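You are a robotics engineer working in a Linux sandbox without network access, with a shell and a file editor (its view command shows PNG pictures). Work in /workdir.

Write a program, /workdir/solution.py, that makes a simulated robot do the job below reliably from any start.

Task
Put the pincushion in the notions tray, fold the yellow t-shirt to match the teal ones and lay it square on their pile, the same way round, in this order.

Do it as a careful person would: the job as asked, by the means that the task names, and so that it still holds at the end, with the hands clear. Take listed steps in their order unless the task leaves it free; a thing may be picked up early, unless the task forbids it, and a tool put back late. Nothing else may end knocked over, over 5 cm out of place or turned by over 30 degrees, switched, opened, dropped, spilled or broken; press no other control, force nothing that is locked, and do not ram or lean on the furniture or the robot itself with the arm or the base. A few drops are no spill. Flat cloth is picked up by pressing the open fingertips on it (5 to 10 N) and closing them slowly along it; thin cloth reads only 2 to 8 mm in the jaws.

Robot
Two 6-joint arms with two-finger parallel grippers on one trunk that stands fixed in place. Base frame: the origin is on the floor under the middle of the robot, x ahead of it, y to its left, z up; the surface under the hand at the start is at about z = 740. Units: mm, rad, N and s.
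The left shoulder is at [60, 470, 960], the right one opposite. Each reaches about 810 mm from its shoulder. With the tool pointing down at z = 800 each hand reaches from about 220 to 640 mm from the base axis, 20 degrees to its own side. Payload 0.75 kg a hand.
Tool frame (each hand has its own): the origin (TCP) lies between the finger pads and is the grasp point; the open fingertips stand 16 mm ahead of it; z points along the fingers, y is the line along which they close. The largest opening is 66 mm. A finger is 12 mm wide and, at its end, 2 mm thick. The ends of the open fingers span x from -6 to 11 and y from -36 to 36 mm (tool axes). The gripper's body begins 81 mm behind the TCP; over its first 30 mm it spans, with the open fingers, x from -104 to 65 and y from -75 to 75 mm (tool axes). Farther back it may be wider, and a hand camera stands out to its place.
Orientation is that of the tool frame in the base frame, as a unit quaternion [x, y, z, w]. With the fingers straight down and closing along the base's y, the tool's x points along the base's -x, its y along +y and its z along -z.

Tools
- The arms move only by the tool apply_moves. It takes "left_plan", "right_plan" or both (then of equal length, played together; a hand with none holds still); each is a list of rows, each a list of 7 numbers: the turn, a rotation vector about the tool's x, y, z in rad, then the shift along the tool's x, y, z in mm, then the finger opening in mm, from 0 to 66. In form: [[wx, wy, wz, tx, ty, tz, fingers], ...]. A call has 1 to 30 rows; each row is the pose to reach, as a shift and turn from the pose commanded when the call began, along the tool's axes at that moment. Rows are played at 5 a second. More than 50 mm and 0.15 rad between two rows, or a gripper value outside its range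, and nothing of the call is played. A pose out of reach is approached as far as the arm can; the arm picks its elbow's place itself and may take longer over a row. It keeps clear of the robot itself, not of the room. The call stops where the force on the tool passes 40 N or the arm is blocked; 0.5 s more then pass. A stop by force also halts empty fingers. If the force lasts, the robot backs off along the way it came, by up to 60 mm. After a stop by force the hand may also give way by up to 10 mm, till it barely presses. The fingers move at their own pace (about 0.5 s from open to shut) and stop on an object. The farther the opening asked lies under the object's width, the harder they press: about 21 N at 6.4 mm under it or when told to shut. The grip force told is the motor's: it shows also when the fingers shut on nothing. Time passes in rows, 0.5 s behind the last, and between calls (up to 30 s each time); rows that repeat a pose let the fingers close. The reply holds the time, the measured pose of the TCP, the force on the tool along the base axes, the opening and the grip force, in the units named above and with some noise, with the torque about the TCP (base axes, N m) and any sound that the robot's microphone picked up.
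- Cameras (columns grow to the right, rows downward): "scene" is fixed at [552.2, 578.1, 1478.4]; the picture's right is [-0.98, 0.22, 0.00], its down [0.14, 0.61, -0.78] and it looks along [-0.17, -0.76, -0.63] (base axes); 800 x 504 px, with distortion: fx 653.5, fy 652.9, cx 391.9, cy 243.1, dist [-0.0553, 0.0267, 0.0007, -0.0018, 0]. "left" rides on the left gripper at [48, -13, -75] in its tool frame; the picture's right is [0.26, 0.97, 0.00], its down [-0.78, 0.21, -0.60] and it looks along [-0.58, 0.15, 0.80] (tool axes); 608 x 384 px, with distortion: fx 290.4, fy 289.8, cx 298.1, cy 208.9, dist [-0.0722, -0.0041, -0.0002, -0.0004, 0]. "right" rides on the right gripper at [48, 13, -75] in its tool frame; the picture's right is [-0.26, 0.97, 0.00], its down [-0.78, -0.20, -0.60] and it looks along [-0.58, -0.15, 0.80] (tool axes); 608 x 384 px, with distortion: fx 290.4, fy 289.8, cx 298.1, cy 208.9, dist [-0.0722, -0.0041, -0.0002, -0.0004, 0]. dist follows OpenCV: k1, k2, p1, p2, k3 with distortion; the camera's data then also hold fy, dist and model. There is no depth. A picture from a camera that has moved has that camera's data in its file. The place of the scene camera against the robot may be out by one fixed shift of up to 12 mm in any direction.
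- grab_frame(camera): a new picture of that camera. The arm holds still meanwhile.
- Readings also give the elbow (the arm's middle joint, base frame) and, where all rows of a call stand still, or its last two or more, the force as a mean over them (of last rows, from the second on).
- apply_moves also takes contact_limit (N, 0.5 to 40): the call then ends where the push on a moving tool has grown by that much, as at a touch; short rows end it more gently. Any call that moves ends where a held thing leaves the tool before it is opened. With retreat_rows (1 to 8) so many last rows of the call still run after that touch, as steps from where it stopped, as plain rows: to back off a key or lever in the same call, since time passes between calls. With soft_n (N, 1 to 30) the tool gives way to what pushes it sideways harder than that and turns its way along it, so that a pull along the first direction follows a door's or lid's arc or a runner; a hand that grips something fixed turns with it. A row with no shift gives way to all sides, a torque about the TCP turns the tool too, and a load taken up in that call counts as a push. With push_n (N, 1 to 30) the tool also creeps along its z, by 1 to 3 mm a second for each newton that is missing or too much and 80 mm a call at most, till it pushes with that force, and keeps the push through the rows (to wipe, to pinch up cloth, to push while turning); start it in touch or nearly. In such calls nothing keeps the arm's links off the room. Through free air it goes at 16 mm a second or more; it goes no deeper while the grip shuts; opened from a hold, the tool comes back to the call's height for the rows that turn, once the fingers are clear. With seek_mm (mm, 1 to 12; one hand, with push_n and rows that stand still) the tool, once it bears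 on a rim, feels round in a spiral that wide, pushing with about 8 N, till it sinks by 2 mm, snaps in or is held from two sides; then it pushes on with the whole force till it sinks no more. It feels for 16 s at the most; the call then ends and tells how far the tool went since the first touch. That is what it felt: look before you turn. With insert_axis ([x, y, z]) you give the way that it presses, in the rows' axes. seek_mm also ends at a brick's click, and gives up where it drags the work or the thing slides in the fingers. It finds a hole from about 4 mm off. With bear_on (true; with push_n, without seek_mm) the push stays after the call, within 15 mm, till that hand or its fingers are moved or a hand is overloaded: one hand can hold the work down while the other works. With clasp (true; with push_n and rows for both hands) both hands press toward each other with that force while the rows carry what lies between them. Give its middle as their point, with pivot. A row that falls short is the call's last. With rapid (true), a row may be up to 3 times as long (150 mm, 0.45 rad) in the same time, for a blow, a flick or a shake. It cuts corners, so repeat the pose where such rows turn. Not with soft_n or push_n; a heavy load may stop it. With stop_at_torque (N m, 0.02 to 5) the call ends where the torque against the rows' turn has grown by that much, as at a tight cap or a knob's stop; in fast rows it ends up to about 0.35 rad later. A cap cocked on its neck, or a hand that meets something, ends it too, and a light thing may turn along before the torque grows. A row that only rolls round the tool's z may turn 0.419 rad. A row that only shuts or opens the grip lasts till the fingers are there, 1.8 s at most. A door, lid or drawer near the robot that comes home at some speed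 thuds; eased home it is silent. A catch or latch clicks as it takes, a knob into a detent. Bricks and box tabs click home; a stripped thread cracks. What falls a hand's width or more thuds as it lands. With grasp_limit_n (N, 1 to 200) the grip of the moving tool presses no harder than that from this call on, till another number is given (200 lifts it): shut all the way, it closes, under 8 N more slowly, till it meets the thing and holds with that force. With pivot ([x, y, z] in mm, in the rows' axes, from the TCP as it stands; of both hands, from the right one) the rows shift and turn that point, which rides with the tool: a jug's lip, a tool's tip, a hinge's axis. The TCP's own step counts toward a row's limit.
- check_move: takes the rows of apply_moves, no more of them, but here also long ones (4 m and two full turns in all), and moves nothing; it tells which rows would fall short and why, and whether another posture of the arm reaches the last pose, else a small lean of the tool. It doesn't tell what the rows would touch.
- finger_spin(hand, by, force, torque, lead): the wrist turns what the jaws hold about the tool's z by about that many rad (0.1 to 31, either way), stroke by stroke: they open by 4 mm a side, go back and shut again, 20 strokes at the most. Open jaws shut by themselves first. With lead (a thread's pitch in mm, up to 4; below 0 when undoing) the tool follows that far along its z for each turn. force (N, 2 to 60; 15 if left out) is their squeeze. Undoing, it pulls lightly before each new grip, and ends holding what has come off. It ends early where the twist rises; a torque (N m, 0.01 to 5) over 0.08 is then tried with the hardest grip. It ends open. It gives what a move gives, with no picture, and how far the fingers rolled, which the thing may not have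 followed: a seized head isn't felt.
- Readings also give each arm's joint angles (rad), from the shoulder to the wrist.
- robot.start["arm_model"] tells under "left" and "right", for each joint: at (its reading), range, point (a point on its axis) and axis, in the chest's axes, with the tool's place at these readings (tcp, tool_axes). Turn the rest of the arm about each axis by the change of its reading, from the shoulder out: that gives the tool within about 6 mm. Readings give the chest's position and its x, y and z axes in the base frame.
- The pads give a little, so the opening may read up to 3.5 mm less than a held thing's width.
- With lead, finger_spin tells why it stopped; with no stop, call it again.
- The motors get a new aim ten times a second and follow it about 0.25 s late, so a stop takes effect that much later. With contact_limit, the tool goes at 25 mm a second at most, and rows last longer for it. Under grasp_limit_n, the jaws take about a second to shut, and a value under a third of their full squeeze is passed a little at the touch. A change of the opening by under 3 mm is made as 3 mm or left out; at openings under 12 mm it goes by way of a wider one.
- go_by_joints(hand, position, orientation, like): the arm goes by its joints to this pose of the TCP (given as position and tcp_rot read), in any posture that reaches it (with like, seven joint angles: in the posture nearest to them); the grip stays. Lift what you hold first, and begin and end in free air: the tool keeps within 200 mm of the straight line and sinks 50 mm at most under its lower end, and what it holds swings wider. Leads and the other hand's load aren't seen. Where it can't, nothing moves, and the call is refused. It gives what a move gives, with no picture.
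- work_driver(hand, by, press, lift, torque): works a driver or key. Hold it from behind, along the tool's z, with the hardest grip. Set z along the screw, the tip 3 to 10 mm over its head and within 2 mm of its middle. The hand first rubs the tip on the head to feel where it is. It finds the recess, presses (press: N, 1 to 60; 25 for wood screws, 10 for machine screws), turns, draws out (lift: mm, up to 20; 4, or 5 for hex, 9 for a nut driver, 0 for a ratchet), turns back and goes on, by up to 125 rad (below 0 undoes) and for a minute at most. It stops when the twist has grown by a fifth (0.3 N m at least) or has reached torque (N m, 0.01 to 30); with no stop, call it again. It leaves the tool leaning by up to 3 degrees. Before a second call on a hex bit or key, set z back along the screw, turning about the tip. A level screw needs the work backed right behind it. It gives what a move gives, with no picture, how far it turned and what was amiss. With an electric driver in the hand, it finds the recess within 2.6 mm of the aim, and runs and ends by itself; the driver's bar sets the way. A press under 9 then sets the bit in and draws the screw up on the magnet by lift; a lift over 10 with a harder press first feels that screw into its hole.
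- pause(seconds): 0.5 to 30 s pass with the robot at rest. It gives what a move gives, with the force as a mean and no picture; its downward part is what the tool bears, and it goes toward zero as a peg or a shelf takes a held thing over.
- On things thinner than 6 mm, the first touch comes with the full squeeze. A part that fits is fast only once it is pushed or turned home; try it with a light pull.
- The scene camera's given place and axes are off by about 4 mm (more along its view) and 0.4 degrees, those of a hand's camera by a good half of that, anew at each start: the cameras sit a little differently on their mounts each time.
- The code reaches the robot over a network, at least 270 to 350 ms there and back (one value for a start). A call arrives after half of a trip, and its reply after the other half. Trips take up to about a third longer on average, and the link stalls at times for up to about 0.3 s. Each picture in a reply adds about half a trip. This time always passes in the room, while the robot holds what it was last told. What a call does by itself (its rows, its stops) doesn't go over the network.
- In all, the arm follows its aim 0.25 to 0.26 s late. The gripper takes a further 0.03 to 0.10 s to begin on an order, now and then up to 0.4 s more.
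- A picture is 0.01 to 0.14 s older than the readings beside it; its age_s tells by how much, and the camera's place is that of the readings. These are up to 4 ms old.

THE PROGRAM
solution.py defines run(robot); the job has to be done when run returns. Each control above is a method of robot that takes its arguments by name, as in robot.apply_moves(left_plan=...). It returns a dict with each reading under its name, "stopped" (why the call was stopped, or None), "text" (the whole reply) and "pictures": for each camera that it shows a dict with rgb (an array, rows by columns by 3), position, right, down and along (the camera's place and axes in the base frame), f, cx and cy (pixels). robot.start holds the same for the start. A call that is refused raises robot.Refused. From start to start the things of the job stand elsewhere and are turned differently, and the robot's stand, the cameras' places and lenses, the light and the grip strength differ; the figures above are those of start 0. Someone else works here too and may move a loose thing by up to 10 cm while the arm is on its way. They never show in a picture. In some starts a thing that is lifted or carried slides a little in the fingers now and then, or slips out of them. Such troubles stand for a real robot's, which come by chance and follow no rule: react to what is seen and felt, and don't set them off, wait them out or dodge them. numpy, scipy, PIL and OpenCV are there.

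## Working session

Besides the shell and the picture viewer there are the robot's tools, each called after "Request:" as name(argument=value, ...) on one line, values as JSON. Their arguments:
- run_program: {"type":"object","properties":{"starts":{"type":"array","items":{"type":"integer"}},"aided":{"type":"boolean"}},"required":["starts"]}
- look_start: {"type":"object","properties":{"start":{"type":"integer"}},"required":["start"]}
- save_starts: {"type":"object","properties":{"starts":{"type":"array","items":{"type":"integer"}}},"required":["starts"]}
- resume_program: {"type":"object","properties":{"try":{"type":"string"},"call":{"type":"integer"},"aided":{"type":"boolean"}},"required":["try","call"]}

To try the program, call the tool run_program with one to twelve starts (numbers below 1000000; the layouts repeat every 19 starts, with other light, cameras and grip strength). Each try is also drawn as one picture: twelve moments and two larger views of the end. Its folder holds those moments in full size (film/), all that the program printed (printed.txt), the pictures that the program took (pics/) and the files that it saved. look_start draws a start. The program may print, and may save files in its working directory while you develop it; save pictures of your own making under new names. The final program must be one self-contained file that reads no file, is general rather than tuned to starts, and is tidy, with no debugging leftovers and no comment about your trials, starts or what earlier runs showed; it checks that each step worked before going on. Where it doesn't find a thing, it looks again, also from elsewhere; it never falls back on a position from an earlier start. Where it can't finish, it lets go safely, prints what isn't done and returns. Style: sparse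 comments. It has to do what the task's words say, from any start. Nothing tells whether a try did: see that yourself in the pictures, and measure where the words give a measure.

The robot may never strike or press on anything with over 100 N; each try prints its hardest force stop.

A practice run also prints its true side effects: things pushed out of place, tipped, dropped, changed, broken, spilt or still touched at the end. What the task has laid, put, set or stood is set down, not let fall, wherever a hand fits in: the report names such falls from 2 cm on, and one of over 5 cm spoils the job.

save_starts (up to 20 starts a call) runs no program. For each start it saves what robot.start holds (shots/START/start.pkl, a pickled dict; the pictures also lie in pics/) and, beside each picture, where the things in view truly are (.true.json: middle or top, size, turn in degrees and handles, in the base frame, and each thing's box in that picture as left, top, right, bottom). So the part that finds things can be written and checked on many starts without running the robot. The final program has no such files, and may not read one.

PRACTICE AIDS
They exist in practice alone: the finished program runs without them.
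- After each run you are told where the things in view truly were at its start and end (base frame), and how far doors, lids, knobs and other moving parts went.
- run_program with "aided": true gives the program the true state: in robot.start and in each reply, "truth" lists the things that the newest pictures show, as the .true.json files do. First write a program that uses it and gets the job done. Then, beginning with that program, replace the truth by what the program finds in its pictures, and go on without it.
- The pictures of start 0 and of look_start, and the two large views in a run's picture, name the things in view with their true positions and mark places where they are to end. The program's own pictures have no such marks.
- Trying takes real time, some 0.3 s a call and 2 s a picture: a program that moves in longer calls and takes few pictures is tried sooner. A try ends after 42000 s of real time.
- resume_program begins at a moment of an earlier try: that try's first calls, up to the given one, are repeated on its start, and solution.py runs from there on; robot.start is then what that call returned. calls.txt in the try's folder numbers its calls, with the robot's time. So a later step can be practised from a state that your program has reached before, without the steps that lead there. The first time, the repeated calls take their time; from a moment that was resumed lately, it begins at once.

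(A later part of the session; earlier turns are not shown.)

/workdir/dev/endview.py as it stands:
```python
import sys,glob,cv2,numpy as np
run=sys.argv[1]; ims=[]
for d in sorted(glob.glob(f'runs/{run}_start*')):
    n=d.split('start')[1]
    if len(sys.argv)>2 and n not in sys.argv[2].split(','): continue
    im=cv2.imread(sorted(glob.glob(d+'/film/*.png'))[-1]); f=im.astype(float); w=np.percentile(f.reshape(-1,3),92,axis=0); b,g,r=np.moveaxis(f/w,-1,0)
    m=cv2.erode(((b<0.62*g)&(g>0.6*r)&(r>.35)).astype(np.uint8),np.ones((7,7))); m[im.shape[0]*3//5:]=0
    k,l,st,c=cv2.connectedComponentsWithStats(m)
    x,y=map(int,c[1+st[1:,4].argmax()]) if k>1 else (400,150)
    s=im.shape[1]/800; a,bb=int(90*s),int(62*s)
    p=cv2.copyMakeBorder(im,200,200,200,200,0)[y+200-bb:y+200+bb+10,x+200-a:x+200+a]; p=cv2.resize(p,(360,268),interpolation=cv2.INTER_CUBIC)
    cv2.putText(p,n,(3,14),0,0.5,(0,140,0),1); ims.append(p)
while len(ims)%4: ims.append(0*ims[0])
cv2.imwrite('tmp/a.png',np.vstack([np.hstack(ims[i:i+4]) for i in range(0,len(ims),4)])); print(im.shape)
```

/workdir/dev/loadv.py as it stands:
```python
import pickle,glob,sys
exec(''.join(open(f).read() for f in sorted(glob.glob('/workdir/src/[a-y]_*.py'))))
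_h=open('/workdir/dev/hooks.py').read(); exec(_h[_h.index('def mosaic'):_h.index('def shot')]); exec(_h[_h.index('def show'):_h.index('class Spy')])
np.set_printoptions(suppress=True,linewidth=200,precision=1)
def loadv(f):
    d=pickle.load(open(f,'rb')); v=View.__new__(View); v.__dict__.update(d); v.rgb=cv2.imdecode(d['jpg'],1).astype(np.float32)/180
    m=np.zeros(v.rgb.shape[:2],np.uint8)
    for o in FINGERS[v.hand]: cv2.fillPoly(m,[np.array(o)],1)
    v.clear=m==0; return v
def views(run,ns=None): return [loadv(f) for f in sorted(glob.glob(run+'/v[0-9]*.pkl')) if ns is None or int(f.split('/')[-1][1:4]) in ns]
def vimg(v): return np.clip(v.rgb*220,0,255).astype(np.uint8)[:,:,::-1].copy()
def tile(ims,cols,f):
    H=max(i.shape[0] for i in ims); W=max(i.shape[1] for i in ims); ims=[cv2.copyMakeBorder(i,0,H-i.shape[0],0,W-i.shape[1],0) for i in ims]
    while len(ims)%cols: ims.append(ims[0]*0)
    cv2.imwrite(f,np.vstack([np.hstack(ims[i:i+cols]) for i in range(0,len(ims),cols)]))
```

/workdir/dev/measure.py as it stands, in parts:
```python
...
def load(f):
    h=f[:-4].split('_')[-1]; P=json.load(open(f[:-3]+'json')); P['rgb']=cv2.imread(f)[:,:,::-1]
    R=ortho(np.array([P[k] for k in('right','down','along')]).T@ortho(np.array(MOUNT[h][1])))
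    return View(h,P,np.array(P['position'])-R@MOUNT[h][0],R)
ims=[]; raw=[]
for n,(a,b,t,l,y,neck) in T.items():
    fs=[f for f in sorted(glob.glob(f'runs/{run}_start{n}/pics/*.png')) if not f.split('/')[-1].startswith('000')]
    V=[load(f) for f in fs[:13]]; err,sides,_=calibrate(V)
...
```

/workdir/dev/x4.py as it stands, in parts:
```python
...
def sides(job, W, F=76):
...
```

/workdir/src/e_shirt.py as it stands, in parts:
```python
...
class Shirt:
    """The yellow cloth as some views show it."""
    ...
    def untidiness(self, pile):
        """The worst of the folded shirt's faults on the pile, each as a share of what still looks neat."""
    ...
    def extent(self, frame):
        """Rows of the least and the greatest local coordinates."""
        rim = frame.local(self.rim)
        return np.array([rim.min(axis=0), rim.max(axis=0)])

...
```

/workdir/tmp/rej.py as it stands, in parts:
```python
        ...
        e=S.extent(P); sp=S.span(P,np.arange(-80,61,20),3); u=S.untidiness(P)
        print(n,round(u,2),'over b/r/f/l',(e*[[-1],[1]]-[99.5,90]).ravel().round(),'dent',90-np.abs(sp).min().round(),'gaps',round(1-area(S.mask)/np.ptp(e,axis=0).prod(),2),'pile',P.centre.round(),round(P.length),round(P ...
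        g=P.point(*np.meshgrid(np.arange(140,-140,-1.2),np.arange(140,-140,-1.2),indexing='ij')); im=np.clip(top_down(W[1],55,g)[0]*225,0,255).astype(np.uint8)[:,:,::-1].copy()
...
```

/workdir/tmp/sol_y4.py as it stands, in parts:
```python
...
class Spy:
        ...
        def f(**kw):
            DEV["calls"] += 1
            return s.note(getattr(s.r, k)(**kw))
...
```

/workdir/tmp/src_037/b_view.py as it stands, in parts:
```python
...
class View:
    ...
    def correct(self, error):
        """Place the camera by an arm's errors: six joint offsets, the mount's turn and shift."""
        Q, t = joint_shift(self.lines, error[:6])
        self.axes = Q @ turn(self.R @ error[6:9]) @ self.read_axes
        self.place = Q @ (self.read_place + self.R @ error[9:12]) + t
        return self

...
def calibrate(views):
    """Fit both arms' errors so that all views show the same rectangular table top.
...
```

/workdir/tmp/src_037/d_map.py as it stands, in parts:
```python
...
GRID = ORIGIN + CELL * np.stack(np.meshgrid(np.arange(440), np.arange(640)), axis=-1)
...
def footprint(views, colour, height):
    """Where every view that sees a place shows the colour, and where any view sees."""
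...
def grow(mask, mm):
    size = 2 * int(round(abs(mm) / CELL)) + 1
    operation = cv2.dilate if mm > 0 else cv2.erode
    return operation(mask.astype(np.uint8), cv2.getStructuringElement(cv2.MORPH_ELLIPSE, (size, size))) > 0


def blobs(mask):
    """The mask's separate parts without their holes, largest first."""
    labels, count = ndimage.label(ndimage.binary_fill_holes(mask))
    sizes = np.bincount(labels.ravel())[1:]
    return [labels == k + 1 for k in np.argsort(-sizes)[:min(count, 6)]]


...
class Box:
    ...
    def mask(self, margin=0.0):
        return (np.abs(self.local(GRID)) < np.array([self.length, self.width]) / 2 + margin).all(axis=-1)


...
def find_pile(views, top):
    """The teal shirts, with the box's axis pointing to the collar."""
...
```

Request:
run_program(starts=[307,308,309,310,311,312,313,314,316,317,320,325])

```text
start 307: the program ran to its end; ended at 468 s after 198 calls; force stops 0; side effects: none; picture: runs/037_start307/film.png
truly, at the start (base frame, mm): pincushion middle [307.0, 95.0, 756.0], turned -28.0 degrees; notions tray top [553.0, -401.0, 745.0], turned -57.0 degrees; yellow t-shirt middle [359.0, -178.0, 770.0], its own corners (two of the hem, then the upper outer ends) [[305.0, -195.0, 741.0], [316.0, -132.0, 741.0], [339.0, -83.0, 741.0], [404.0, -195.0, 741.0]], the middle of its top edge [346.0, -127.0, 773.0], 21% lying open; notions tray middle [553.0, -401.0, 751.0], turned -57.0 degrees; folded teal t-shirt middle [324.0, -542.0, 770.0], turned -81.0 degrees; binding reel middle [593.0, -435.0, 753.0], turned -72.0 degrees; folded teal t-shirt middle [320.0, -546.0, 750.0], turned -83.0 degrees
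truly, at the end (base frame, mm): pincushion middle [532.0, -394.0, 761.0], turned -86.0 degrees; notions tray top [553.0, -401.0, 745.0], turned -57.0 degrees; yellow t-shirt middle [309.0, -544.0, 798.0], its own corners (two of the hem, then the upper outer ends) [[342.0, -492.0, 793.0], [379.0, -607.0, 791.0], [339.0, -548.0, 796.0], [344.0, -544.0, 800.0]], the middle of its top edge [422.0, -530.0, 783.0], 31% lying open; ball of yarn middle [660.0, 410.0, 1149.0], turned 6.0 degrees
Done: the pincushion is in the tray, and the yellow t-shirt is folded on the pile.

start 308: the program ran to its end; ended at 998 s after 392 calls; force stops 0; side effects: none; picture: runs/037_start308/film.png
truly, at the start (base frame, mm): pincushion middle [285.0, 117.0, 756.0], turned 53.0 degrees; notions tray top [616.0, -370.0, 745.0], turned -72.0 degrees; yellow t-shirt middle [424.0, -6.0, 770.0], its own corners (two of the hem, then the upper outer ends) [[381.0, -44.0, 741.0], [366.0, 19.0, 741.0], [367.0, 74.0, 741.0], [472.0, -3.0, 741.0]], the middle of its top edge [391.0, 36.0, 772.0], 21% lying open; folded teal t-shirt middle [398.0, -421.0, 770.0], turned -82.0 degrees; folded teal t-shirt middle [393.0, -425.0, 750.0], turned -85.0 degrees; notions tray middle [616.0, -370.0, 751.0], turned -72.0 degrees; binding reel middle [646.0, -413.0, 753.0], turned -87.0 degrees
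truly, at the end (base frame, mm): pincushion middle [609.0, -348.0, 761.0], turned -3.0 degrees; notions tray top [616.0, -370.0, 745.0], turned -72.0 degrees; yellow t-shirt middle [382.0, -418.0, 799.0], its own corners (two of the hem, then the upper outer ends) [[462.0, -384.0, 789.0], [458.0, -426.0, 787.0], [415.0, -413.0, 798.0], [425.0, -438.0, 821.0]], the middle of its top edge [487.0, -419.0, 782.0], 27% lying open; folded teal t-shirt middle [395.0, -419.0, 770.0], turned -86.0 degrees; folded teal t-shirt middle [392.0, -415.0, 750.0], turned -86.0 degrees
Done: the pincushion is in the tray, and the yellow t-shirt is folded on the pile.

start 309: the program ran to its end; ended at 377 s after 164 calls; force stops 0; side effects: none; picture: runs/037_start309/film.png
truly, at the start (base frame, mm): pincushion middle [235.0, 51.0, 756.0], turned -92.0 degrees; notions tray top [556.0, -327.0, 745.0], turned -76.0 degrees; yellow t-shirt middle [377.0, -43.0, 770.0], its own corners (two of the hem, then the upper outer ends) [[320.0, -48.0, 741.0], [345.0, 11.0, 741.0], [378.0, 55.0, 741.0], [417.0, -68.0, 741.0]], the middle of its top edge [376.0, 10.0, 772.0], 22% lying open; folded teal t-shirt middle [332.0, -437.0, 770.0], turned -96.0 degrees; folded teal t-shirt middle [325.0, -443.0, 750.0], turned -98.0 degrees; notions tray middle [556.0, -327.0, 751.0], turned -76.0 degrees
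truly, at the end (base frame, mm): pincushion middle [545.0, -299.0, 761.0], turned -84.0 degrees; notions tray top [556.0, -327.0, 745.0], turned -76.0 degrees; yellow t-shirt middle [323.0, -430.0, 795.0], its own corners (two of the hem, then the upper outer ends) [[395.0, -400.0, 804.0], [368.0, -494.0, 783.0], [367.0, -453.0, 786.0], [359.0, -448.0, 793.0]], the middle of its top edge [428.0, -443.0, 782.0], 30% lying open; folded teal t-shirt middle [329.0, -435.0, 770.0], turned -97.0 degrees; folded teal t-shirt middle [328.0, -432.0, 750.0], turned -97.0 degrees
Done: the pincushion is in the tray, and the yellow t-shirt is folded on the pile.

start 310: the program ran to its end; ended at 404 s after 169 calls; force stops 0; side effects: none; picture: runs/037_start310/film.png
truly, at the start (base frame, mm): pincushion middle [271.0, 206.0, 756.0], turned -138.0 degrees; notions tray top [606.0, -446.0, 745.0], turned -126.0 degrees; yellow t-shirt middle [382.0, -97.0, 770.0], its own corners (two of the hem, then the upper outer ends) [[332.0, -123.0, 741.0], [332.0, -59.0, 741.0], [346.0, -6.0, 741.0], [429.0, -105.0, 741.0]], the middle of its top edge [361.0, -48.0, 772.0], 22% lying open; folded teal t-shirt middle [363.0, -457.0, 770.0], turned -76.0 degrees; folded teal t-shirt middle [359.0, -462.0, 750.0], turned -79.0 degrees; notions tray middle [606.0, -446.0, 751.0], turned -126.0 degrees; binding reel middle [589.0, -495.0, 753.0], turned -141.0 degrees
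truly, at the end (base frame, mm): pincushion middle [620.0, -423.0, 761.0], turned 152.0 degrees; notions tray top [606.0, -446.0, 745.0], turned -126.0 degrees; yellow t-shirt middle [351.0, -451.0, 796.0], its own corners (two of the hem, then the upper outer ends) [[400.0, -387.0, 797.0], [421.0, -524.0, 791.0], [401.0, -467.0, 786.0], [405.0, -424.0, 788.0]], the middle of its top edge [455.0, -430.0, 782.0], 30% lying open; folded teal t-shirt middle [363.0, -454.0, 770.0], turned -76.0 degrees; folded teal t-shirt middle [361.0, -447.0, 750.0], turned -78.0 degrees
Done: the pincushion is in the tray, and the yellow t-shirt is folded on the pile.

start 311: the program ran to its end; ended at 347 s after 150 calls; force stops 0; side effects: none; picture: runs/037_start311/film.png
truly, at the start (base frame, mm): pincushion middle [243.0, 20.0, 756.0], turned -25.0 degrees; notions tray top [563.0, -353.0, 745.0], turned -53.0 degrees; yellow t-shirt middle [401.0, -94.0, 770.0], its own corners (two of the hem, then the upper outer ends) [[344.0, -88.0, 741.0], [379.0, -35.0, 741.0], [421.0, 1.0, 741.0], [435.0, -127.0, 741.0]], the middle of its top edge [409.0, -42.0, 772.0], 22% lying open; folded teal t-shirt middle [302.0, -362.0, 770.0], turned -78.0 degrees; folded teal t-shirt middle [298.0, -367.0, 750.0], turned -80.0 degrees; notions tray middle [563.0, -353.0, 751.0], turned -53.0 degrees; binding reel middle [605.0, -384.0, 753.0], turned -68.0 degrees; fabric bolt middle [750.0, -551.0, 794.0], turned -90.0 degrees; fabric bolt middle [750.0, -559.0, 758.0], turned -93.0 degrees
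truly, at the end (base frame, mm): pincushion middle [546.0, -337.0, 761.0], turned -35.0 degrees; notions tray top [563.0, -353.0, 745.0], turned -53.0 degrees; yellow t-shirt middle [282.0, -373.0, 795.0], its own corners (two of the hem, then the upper outer ends) [[328.0, -303.0, 782.0], [348.0, -393.0, 801.0], [284.0, -391.0, 797.0], [319.0, -361.0, 801.0]], the middle of its top edge [395.0, -362.0, 782.0], 32% lying open; folded teal t-shirt middle [298.0, -366.0, 770.0], turned -81.0 degrees; folded teal t-shirt middle [295.0, -360.0, 750.0], turned -80.0 degrees
Done: the pincushion is in the tray, and the yellow t-shirt is folded on the pile.

start 312: the program ran to its end; ended at 366 s after 154 calls; force stops 0; side effects: none; picture: runs/037_start312/film.png
truly, at the start (base frame, mm): pincushion middle [327.0, 175.0, 756.0], turned -85.0 degrees; notions tray top [648.0, -386.0, 745.0], turned -126.0 degrees; yellow t-shirt middle [441.0, -43.0, 770.0], its own corners (two of the hem, then the upper outer ends) [[385.0, -55.0, 741.0], [403.0, 7.0, 741.0], [431.0, 54.0, 741.0], [483.0, -65.0, 741.0]], the middle of its top edge [433.0, 9.0, 773.0], 22% lying open; folded teal t-shirt middle [425.0, -396.0, 770.0], turned -92.0 degrees; folded teal t-shirt middle [419.0, -403.0, 750.0], turned -95.0 degrees; notions tray middle [648.0, -386.0, 751.0], turned -126.0 degrees; binding reel middle [631.0, -435.0, 753.0], turned -141.0 degrees
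truly, at the end (base frame, mm): pincushion middle [667.0, -360.0, 761.0], turned -153.0 degrees; notions tray top [648.0, -386.0, 745.0], turned -126.0 degrees; yellow t-shirt middle [410.0, -391.0, 796.0], its own corners (two of the hem, then the upper outer ends) [[498.0, -369.0, 794.0], [487.0, -458.0, 784.0], [434.0, -392.0, 796.0], [453.0, -411.0, 803.0]], the middle of its top edge [516.0, -410.0, 780.0], 29% lying open; folded teal t-shirt middle [417.0, -397.0, 770.0], turned -96.0 degrees; folded teal t-shirt middle [412.0, -394.0, 750.0], turned -95.0 degrees
Done: the pincushion is in the tray, and the yellow t-shirt is folded on the pile.

start 313: the program ran to its end; ended at 1164 s after 457 calls; force stops 0; side effects: none; picture: runs/037_start313/film.png
truly, at the start (base frame, mm): pincushion middle [258.0, 177.0, 756.0], turned 13.0 degrees; notions tray top [617.0, -445.0, 745.0], turned -96.0 degrees; yellow t-shirt middle [476.0, -86.0, 770.0], its own corners (two of the hem, then the upper outer ends) [[424.0, -109.0, 741.0], [429.0, -45.0, 741.0], [448.0, 7.0, 741.0], [522.0, -99.0, 741.0]], the middle of its top edge [459.0, -36.0, 772.0], 21% lying open; folded teal t-shirt middle [391.0, -417.0, 770.0], turned -67.0 degrees; folded teal t-shirt middle [387.0, -422.0, 750.0], turned -70.0 degrees; notions tray middle [617.0, -445.0, 751.0], turned -96.0 degrees; binding reel middle [627.0, -496.0, 753.0], turned -111.0 degrees
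truly, at the end (base frame, mm): pincushion middle [620.0, -412.0, 761.0], turned -55.0 degrees; yellow t-shirt middle [374.0, -421.0, 795.0], its own corners (two of the hem, then the upper outer ends) [[413.0, -318.0, 783.0], [454.0, -429.0, 787.0], [434.0, -434.0, 792.0], [422.0, -412.0, 804.0]], the middle of its top edge [475.0, -387.0, 782.0], 31% lying open; folded teal t-shirt middle [394.0, -417.0, 770.0], turned -69.0 degrees; folded teal t-shirt middle [396.0, -405.0, 750.0], turned -70.0 degrees
Done: the pincushion is in the tray, and the yellow t-shirt is folded on the pile.

start 314: the program ran to its end; ended at 891 s after 363 calls; force stops 0; side effects: none; picture: runs/037_start314/film.png
truly, at the start (base frame, mm): pincushion middle [362.0, 216.0, 756.0], turned -34.0 degrees; notions tray top [574.0, -351.0, 745.0], turned -75.0 degrees; yellow t-shirt middle [442.0, -6.0, 770.0], its own corners (two of the hem, then the upper outer ends) [[385.0, -7.0, 741.0], [414.0, 50.0, 741.0], [451.0, 91.0, 741.0], [480.0, -35.0, 741.0]], the middle of its top edge [445.0, 47.0, 772.0], 21% lying open; folded teal t-shirt middle [354.0, -443.0, 770.0], turned -100.0 degrees; notions tray middle [574.0, -351.0, 751.0], turned -75.0 degrees; folded teal t-shirt middle [346.0, -450.0, 750.0], turned -102.0 degrees; binding reel middle [602.0, -395.0, 753.0], turned -90.0 degrees
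truly, at the end (base frame, mm): pincushion middle [566.0, -324.0, 761.0], turned -107.0 degrees; notions tray top [576.0, -350.0, 745.0], turned -75.0 degrees; yellow t-shirt middle [344.0, -436.0, 793.0], its own corners (two of the hem, then the upper outer ends) [[447.0, -409.0, 791.0], [378.0, -544.0, 764.0], [408.0, -422.0, 788.0], [382.0, -468.0, 792.0]], the middle of its top edge [441.0, -460.0, 783.0], 30% lying open; folded teal t-shirt middle [357.0, -437.0, 770.0], turned -101.0 degrees; folded teal t-shirt middle [358.0, -436.0, 750.0], turned -102.0 degrees
Done: the pincushion is in the tray, and the yellow t-shirt is folded on the pile.

start 316: the program ran to its end; ended at 348 s after 151 calls; force stops 0; side effects: none; picture: runs/037_start316/film.png
truly, at the start (base frame, mm): pincushion middle [347.0, 258.0, 756.0], turned -101.0 degrees; notions tray top [554.0, -243.0, 745.0], turned -84.0 degrees; yellow t-shirt middle [494.0, 44.0, 770.0], its own corners (two of the hem, then the upper outer ends) [[443.0, 18.0, 741.0], [444.0, 82.0, 741.0], [459.0, 135.0, 741.0], [541.0, 35.0, 741.0]], the middle of its top edge [473.0, 93.0, 773.0], 22% lying open; folded teal t-shirt middle [343.0, -369.0, 770.0], turned -91.0 degrees; notions tray middle [554.0, -243.0, 751.0], turned -84.0 degrees; folded teal t-shirt middle [337.0, -376.0, 750.0], turned -94.0 degrees; binding reel middle [574.0, -291.0, 753.0], turned -99.0 degrees
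truly, at the end (base frame, mm): pincushion middle [547.0, -241.0, 761.0], turned -169.0 degrees; notions tray top [554.0, -253.0, 745.0], turned -86.0 degrees; yellow t-shirt middle [320.0, -370.0, 794.0], its own corners (two of the hem, then the upper outer ends) [[402.0, -301.0, 787.0], [405.0, -454.0, 786.0], [342.0, -327.0, 785.0], [342.0, -399.0, 790.0]], the middle of its top edge [420.0, -377.0, 782.0], 29% lying open; folded teal t-shirt middle [343.0, -369.0, 770.0], turned -92.0 degrees; folded teal t-shirt middle [338.0, -367.0, 750.0], turned -92.0 degrees
Done: the pincushion is in the tray, and the yellow t-shirt is folded on the pile.

start 317: the program ran to its end; ended at 708 s after 286 calls; force stops 0; side effects: none; picture: runs/037_start317/film.png
truly, at the start (base frame, mm): pincushion middle [247.0, 214.0, 756.0], turned -125.0 degrees; notions tray top [551.0, -396.0, 745.0], turned -63.0 degrees; yellow t-shirt middle [394.0, 4.0, 770.0], its own corners (two of the hem, then the upper outer ends) [[348.0, -29.0, 741.0], [339.0, 34.0, 741.0], [345.0, 89.0, 741.0], [442.0, 3.0, 741.0]], the middle of its top edge [365.0, 49.0, 772.0], 21% lying open; folded teal t-shirt middle [316.0, -424.0, 770.0], turned -89.0 degrees; folded teal t-shirt middle [312.0, -431.0, 750.0], turned -91.0 degrees
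truly, at the end (base frame, mm): pincushion middle [542.0, -374.0, 761.0], turned 170.0 degrees; notions tray top [551.0, -396.0, 745.0], turned -63.0 degrees; yellow t-shirt middle [315.0, -421.0, 797.0], its own corners (two of the hem, then the upper outer ends) [[412.0, -351.0, 789.0], [369.0, -480.0, 789.0], [353.0, -409.0, 796.0], [361.0, -442.0, 804.0]], the middle of its top edge [415.0, -429.0, 782.0], 29% lying open; folded teal t-shirt middle [322.0, -420.0, 770.0], turned -91.0 degrees; folded teal t-shirt middle [328.0, -418.0, 750.0], turned -92.0 degrees
Done: the pincushion is in the tray, and the yellow t-shirt is folded on the pile.

start 320: the program ran to its end; ended at 358 s after 153 calls; force stops 0; side effects: none; picture: runs/037_start320/film.png
truly, at the start (base frame, mm): pincushion middle [369.0, 205.0, 756.0], turned 86.0 degrees; notions tray top [587.0, -269.0, 745.0], turned -72.0 degrees; yellow t-shirt middle [373.0, 45.0, 770.0], its own corners (two of the hem, then the upper outer ends) [[315.0, 43.0, 741.0], [343.0, 101.0, 741.0], [379.0, 142.0, 741.0], [411.0, 17.0, 741.0]], the middle of its top edge [374.0, 98.0, 772.0], 21% lying open; folded teal t-shirt middle [338.0, -443.0, 770.0], turned -76.0 degrees; folded teal t-shirt middle [334.0, -447.0, 750.0], turned -79.0 degrees; notions tray middle [587.0, -269.0, 751.0], turned -72.0 degrees; binding reel middle [617.0, -312.0, 753.0], turned -87.0 degrees
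truly, at the end (base frame, mm): pincushion middle [580.0, -241.0, 761.0], turned 21.0 degrees; notions tray top [587.0, -269.0, 745.0], turned -72.0 degrees; yellow t-shirt middle [325.0, -446.0, 797.0], its own corners (two of the hem, then the upper outer ends) [[405.0, -354.0, 785.0], [397.0, -493.0, 782.0], [367.0, -423.0, 793.0], [376.0, -445.0, 801.0]], the middle of its top edge [428.0, -433.0, 782.0], 30% lying open; folded teal t-shirt middle [338.0, -443.0, 770.0], turned -79.0 degrees; folded teal t-shirt middle [334.0, -438.0, 750.0], turned -79.0 degrees
Done: the pincushion is in the tray, and the yellow t-shirt is folded on the pile.

start 325: the program ran to its end; ended at 622 s after 247 calls; force stops 0; side effects: none; picture: runs/037_start325/film.png
truly, at the start (base frame, mm): pincushion middle [290.0, 159.0, 756.0], turned 124.0 degrees; notions tray top [538.0, -276.0, 745.0], turned -96.0 degrees; yellow t-shirt middle [355.0, -55.0, 770.0], its own corners (two of the hem, then the upper outer ends) [[298.0, -60.0, 741.0], [323.0, -1.0, 741.0], [357.0, 43.0, 741.0], [395.0, -81.0, 741.0]], the middle of its top edge [354.0, -2.0, 773.0], 22% lying open; binding reel middle [548.0, -327.0, 753.0], turned -111.0 degrees; folded teal t-shirt middle [327.0, -316.0, 770.0], turned -75.0 degrees; notions tray middle [538.0, -276.0, 751.0], turned -96.0 degrees; folded teal t-shirt middle [323.0, -320.0, 750.0], turned -78.0 degrees; fabric bolt middle [750.0, -451.0, 794.0], turned -90.0 degrees; fabric bolt middle [750.0, -459.0, 758.0], turned -93.0 degrees
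truly, at the end (base frame, mm): pincushion middle [542.0, -255.0, 761.0], turned 78.0 degrees; notions tray top [537.0, -283.0, 745.0], turned -98.0 degrees; yellow t-shirt middle [306.0, -321.0, 795.0], its own corners (two of the hem, then the upper outer ends) [[381.0, -267.0, 790.0], [388.0, -337.0, 793.0], [338.0, -316.0, 796.0], [360.0, -322.0, 806.0]], the middle of its top edge [408.0, -301.0, 782.0], 29% lying open; folded teal t-shirt middle [326.0, -318.0, 770.0], turned -76.0 degrees; folded teal t-shirt middle [322.0, -313.0, 750.0], turned -77.0 degrees
Done: the pincushion is in the tray, and the yellow t-shirt is folded on the pile.
```

```bash
cd /workdir && cat > tmp/true037.py <<'E'
T={307:((324,-542),(320,-546),(322,-542,-83),(320,-540),(309,-544),(422,-530)),
308:((398,-421),(393,-425),(395,-419,-86),(392,-415),(382,-418),(487,-419)),
309:((332,-437),(325,-443),(329,-435,-97),(328,-432),(323,-430),(428,-443)),
310:((363,-457),(359,-462),(363,-454,-76),(361,-447),(351,-451),(455,-430)),
311:((302,-362),(298,-367),(298,-366,-81),(295,-360),(282,-373),(395,-362)),
312:((425,-396),(419,-403),(417,-397,-96),(412,-394),(410,-391),(516,-410)),
313:((391,-417),(387,-422),(394,-417,-69),(396,-405),(374,-421),(475,-387)),
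314:((354,-443),(346,-450),(357,-437,-101),(358,-436),(344,-436),(441,-460)),
316:((343,-369),(337,-376),(343,-369,-92),(338,-367),(320,-370),(420,-377)),
317:((316,-424),(312,-431),(322,-420,-91),(328,-418),(315,-421),(415,-429)),
320:((338,-443),(334,-447),(338,-443,-79),(334,-438),(325,-446),(428,-433)),
325:((327,-316),(323,-320),(326,-318,-76),(322,-313),(306,-321),(408,-301))}
E
python3 dev/measure.py 037; python3 dev/endview.py 037
```

```text
307 bias [ 0. -0.] size [214. 185.] over back/right/front/left [ 2.  6. 12. -1.] side min 80.0 mid [-13.  -0.] neck [101.  -0.] pile moved 2 6
308 bias [ 5. -2.] size [200. 178.] over back/right/front/left [ 2. -1. -0. -0.] side min 82.0 mid [-13.   2.] neck [92. -6.] pile moved 4 10
309 bias [6. 2.] size [204. 183.] over back/right/front/left [-2.  3.  7. -0.] side min 85.0 mid [-7.  4.] neck [99.  4.] pile moved 4 11
310 bias [-5.  5.] size [209. 192.] over back/right/front/left [3. 7. 7. 5.] side min 82.0 mid [-11.   6.] neck [95.  1.] pile moved 3 15
311 bias [-4. -2.] size [212. 193.] over back/right/front/left [8. 8. 5. 6.] side min 83.0 mid [-17.  -4.] neck [ 96. -11.] pile moved 6 8
312 bias [-6. -1.] size [204. 184.] over back/right/front/left [-3.  4.  7. -1.] side min 84.0 mid [-8.  5.] neck [100.  -3.] pile moved 8 11
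313 bias [ 5. -0.] size [208. 189.] over back/right/front/left [13. -1. -4.  9.] side min 85.0 mid [-20.   3.] neck [86. -1.] pile moved 3 19
314 bias [6. 5.] size [208. 195.] over back/right/front/left [ 9. 19.  0. -4.] side min 80.0 mid [-13.  -1.] neck [87. -7.] pile moved 7 18
316 bias [-6. -2.] size [200. 192.] over back/right/front/left [ 11.  10. -10.   1.] side min 78.0 mid [-23.  -2.] neck [77. -5.] pile moved 0 9
317 bias [-4.  0.] size [201. 187.] over back/right/front/left [-2. 14.  4. -7.] side min 79.0 mid [-7. -1.] neck [93. -7.] pile moved 7 21
320 bias [ 2. -1.] size [201. 192.] over back/right/front/left [ 3. 10. -1.  2.] side min 81.0 mid [-13.  -0.] neck [90. -7.] pile moved 0 9
325 bias [-8. -0.] size [202. 191.] over back/right/front/left [10.  4. -7.  7.] side min 83.0 mid [-20.   2.] neck [84. -3.] pile moved 2 7
(400, 640, 3)
```

View /workdir/tmp/b.png

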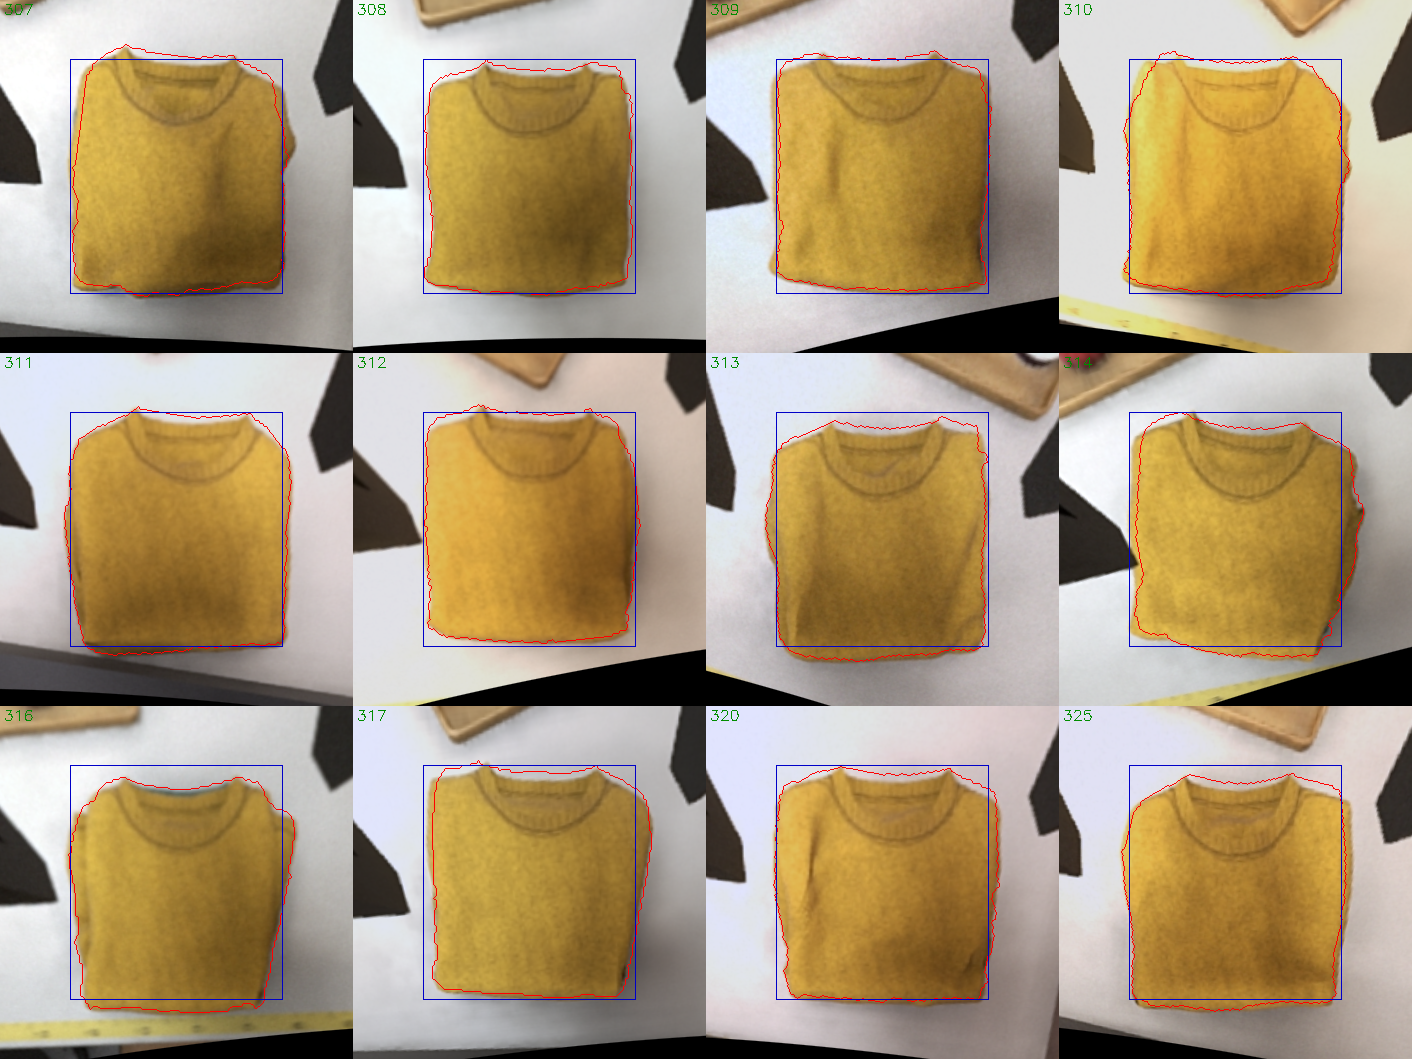

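View /workdir/tmp/a.png

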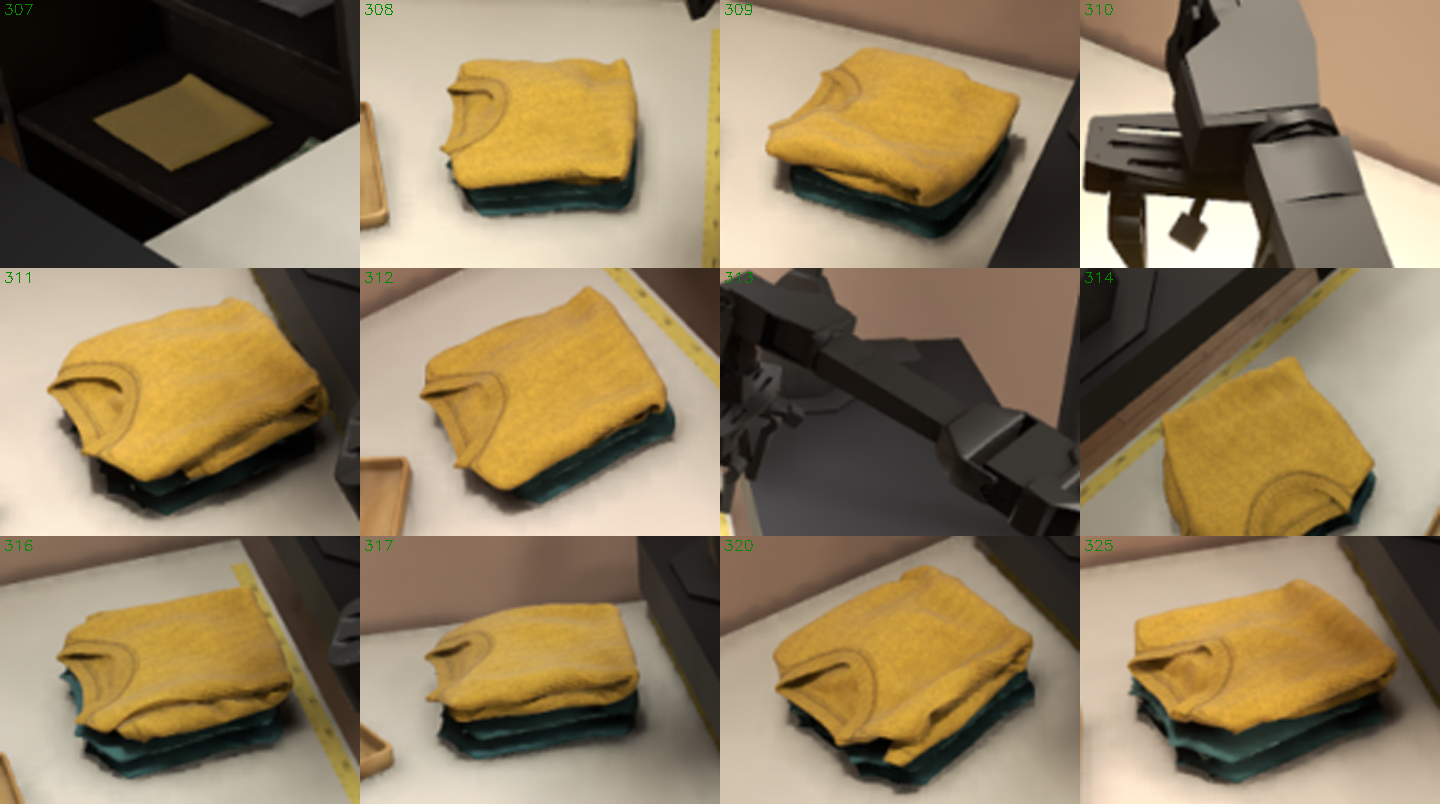

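```bash
cd /workdir && cat > tmp/rej2.py <<'E'
src=open('dev/measure.py').read(); exec(src[:src.index('ims=[]; raw')]); import re
ims=[]
for n in T:
    fs=[f for f in sorted(glob.glob(f'runs/{run}_start{n}/pics/*.png')) if not f.split('/')[-1].startswith('000')]
    V=[load(f) for f in fs[:13]]; err,sides,_=calibrate(V)
    top=((GRID>[sides[0]+3,sides[2]+8])&(GRID<[sides[1]-8,sides[3]-2])).all(axis=-1)
    hs=''.join(f[:-4].split('_')[-1][0] for f in fs); print(n,'shirt looks',hs[16:].count('lr'))
    for m in re.finditer('l(r{6,})',hs[16:]):
        a,b=m.start(1)+16+1,m.end(1)+16; L=lambda i,j:[load(f).correct(err['right']) for f in fs[i:j]]
        k=a+2; ok=False
        while k+5<=b:
            W=L(k+2,k+5); hull=np.any([footprint(W,is_yellow,h)[0] for h in range(28,77,8)],axis=0); P=find_pile(L(k,k+2),top)
            if P is not None and hull[P.mask(-40)].mean()>.8: ok=True; break
            k+=2
        if not ok: print('   lay without a stack',b-a); continue
        for j in range(k+2,b-2,3):
            W=L(j,j+3); hull=np.any([footprint(W,is_yellow,h)[0] for h in range(28,77,8)],axis=0)
            if not hull[P.mask(-40)].mean()>.8 or j+6>b: break
            S=Shirt(blobs(grow(grow(hull&top&P.mask(150),-4),2))[0],W); e=S.extent(P); u=S.untidiness(P); last=W
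            print('  ',round(u,2),'over b/r/f/l',(e*[[-1],[1]]-[99.5,90]).ravel().round(),end=' |')
        print()
    if n in (307,314): ims+=[vimg(v)[:300,100:560] for v in (last[1],last[2],load(fs[-1]))]
tile(ims,3,'tmp/b.png')
E
python3 tmp/rej2.py 037
```

```text
307 shirt looks 11
   0.89 over b/r/f/l [ 0. 10. 12. -2.] |   0.89 over b/r/f/l [ 0.  8. 12.  0.] |   0.89 over b/r/f/l [ 2.  6. 12. -2.] |
308 shirt looks 38
   0.64 over b/r/f/l [-3.  0.  3. -1.] |
309 shirt looks 9
   0.93 over b/r/f/l [-2. -1. 10. 13.] |   0.68 over b/r/f/l [-2.  1. 10.  3.] |
310 shirt looks 9
   1.0 over b/r/f/l [ 0.  6.  6. 14.] |   0.81 over b/r/f/l [ 2. 10.  6.  6.] |   0.77 over b/r/f/l [2. 6. 6. 6.] |
311 shirt looks 7
   0.64 over b/r/f/l [4. 3. 8. 9.] |   0.58 over b/r/f/l [4. 3. 8. 7.] |
312 shirt looks 9
   0.58 over b/r/f/l [-7.  1.  8.  6.] |
313 shirt looks 35
   1.77 over b/r/f/l [ -4. -13.  25.   3.] |
   lay without a stack 7
   lay without a stack 7
   1.41 over b/r/f/l [11. -1. -7. 20.] |   0.85 over b/r/f/l [10.  0. -7. 12.] |   0.75 over b/r/f/l [11.  1. -7.  8.] |   0.77 over b/r/f/l [11.  1. -7.  7.] |
314 shirt looks 28
   1.04 over b/r/f/l [-2. -1. 13. -6.] |
   1.32 over b/r/f/l [ 8. 18.  3.  3.] |   0.94 over b/r/f/l [ 7. 11.  2.  6.] |   0.94 over b/r/f/l [ 7. 11.  2.  6.] |   0.94 over b/r/f/l [ 7. 11.  2.  5.] |
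316 shirt looks 9
   0.74 over b/r/f/l [ 6.  6. -6.  4.] |
317 shirt looks 20
   1.72 over b/r/f/l [-2. 11.  2. 13.] |   1.83 over b/r/f/l [-2. 13.  6.  3.] |   1.56 over b/r/f/l [-2.  5.  6.  1.] |
   0.57 over b/r/f/l [-2.  5.  2.  1.] |
320 shirt looks 9
   0.5 over b/r/f/l [-2.  3.  0.  7.] |
325 shirt looks 20
   0.59 over b/r/f/l [ 7.  7. -5.  6.] |
```

View /workdir/tmp/b.png

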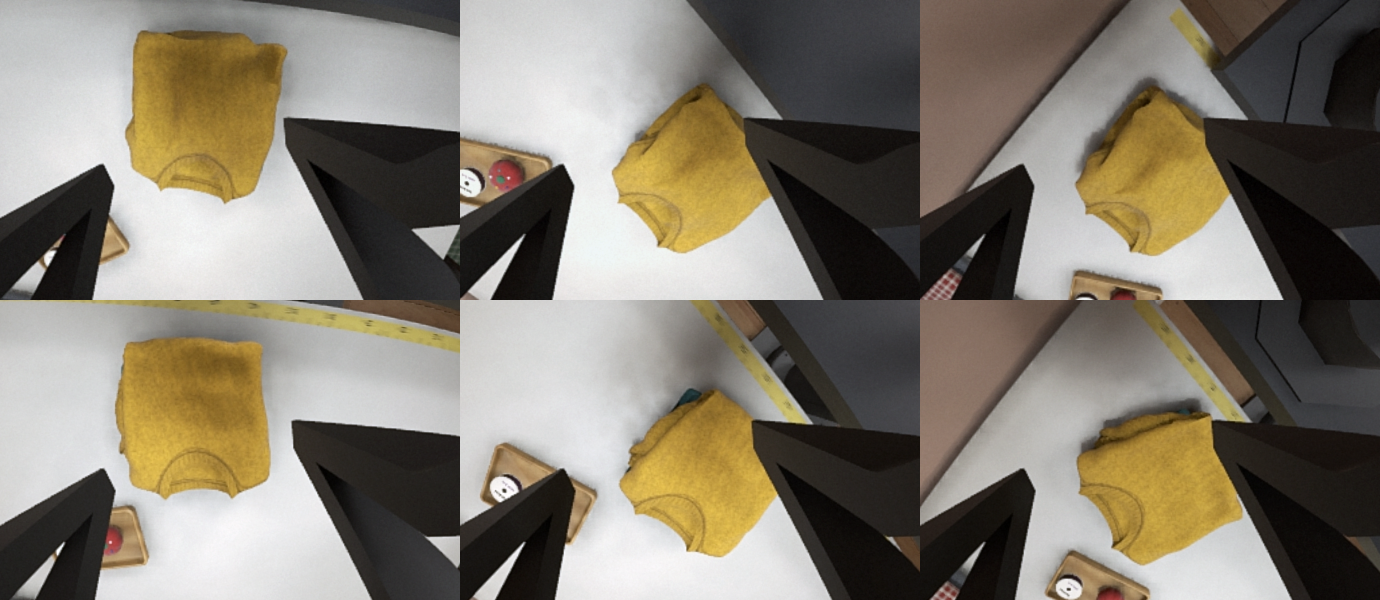

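```bash
cd /workdir && cat > tmp/v313.py <<'E'
import glob,re,cv2,numpy as np
fs=[f for f in sorted(glob.glob('runs/037_start313/pics/*.png')) if not f.split('/')[-1].startswith('000')]
hs=''.join(f[:-4].split('_')[-1][0] for f in fs); ims=[]
for m in re.finditer('l(r{7})l',hs[16:]):
    b=m.end(1)+16
    for f in (fs[b-7],fs[b-2],fs[b],fs[b+1]):
        im=cv2.resize(cv2.imread(f),(360,228)); cv2.putText(im,f.split('/')[-1],(3,14),0,.5,(0,140,0),1); ims.append(im)
cv2.imwrite('tmp/b.png',np.vstack([np.hstack(ims[i:i+4]) for i in range(0,len(ims),4)]))
E
python3 tmp/v313.py; grep -v -E 'apply_moves$|grab_frame$' runs/037_start*/calls.txt | awk '{$1="";$2="";$3="";print}' | sort | uniq -c | head
```

```text
     27    go_by_jointsTraceback (most recent call last):
  File "/workdir/tmp/v313.py", line 8, in <module>
    cv2.imwrite('tmp/b.png',np.vstack([np.hstack(ims[i:i+4]) for i in range(0,len(ims),4)]))
                            ~~~~~~~~~^^^^^^^^^^^^^^^^^^^^^^^^^^^^^^^^^^^^^^^^^^^^^^^^^^^^^^
    return _nx.concatenate(arrs, 0, dtype=dtype, casting=casting)
           ~~~~~~~~~~~~~~~^^^^^^^^^^^^^^^^^^^^^^^^^^^^^^^^^^^^^^^
ValueError: need at least one array to concatenate
```

View /workdir/tmp/b.png

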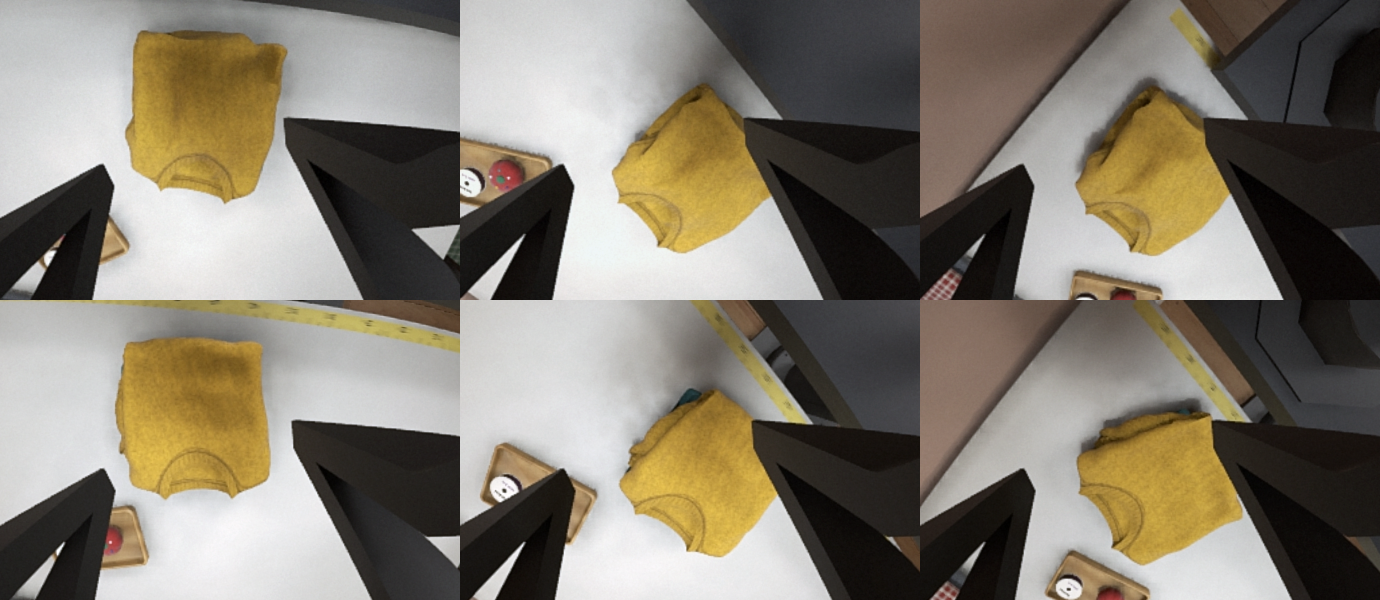

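```bash
cd /workdir && python3 - <<'E'
import glob,re,cv2,numpy as np
fs=[f for f in sorted(glob.glob('runs/037_start313/pics/*.png')) if not f.split('/')[-1].startswith('000')]
hs=''.join(f[:-4].split('_')[-1][0] for f in fs); print(hs); ims=[]
m=list(re.finditer('l(r{6,})',hs[16:]))[1]; b=m.end(1)+16
for f in fs[b-8:b+16]:
    im=cv2.resize(cv2.imread(f),(240,152)); cv2.putText(im,f.split('/')[-1][:-4],(3,14),0,.45,(0,140,0),1); ims.append(im)
cv2.imwrite('tmp/b.png',np.vstack([np.hstack(ims[i:i+6]) for i in range(0,len(ims),6)]))
E
```

```text
lllllrrrrrrlrrlrlrlrrrlrlrlrlrlrlrlrrrrrrrrrrrlrlrlrlrlrlrlrlrlrlrrrrrrrrlrrrrrrrrlrlrlrlrlrlrlrlrlrlrlrlrlrlrlrrrrrrrrrrrrrrrrrrrr
```

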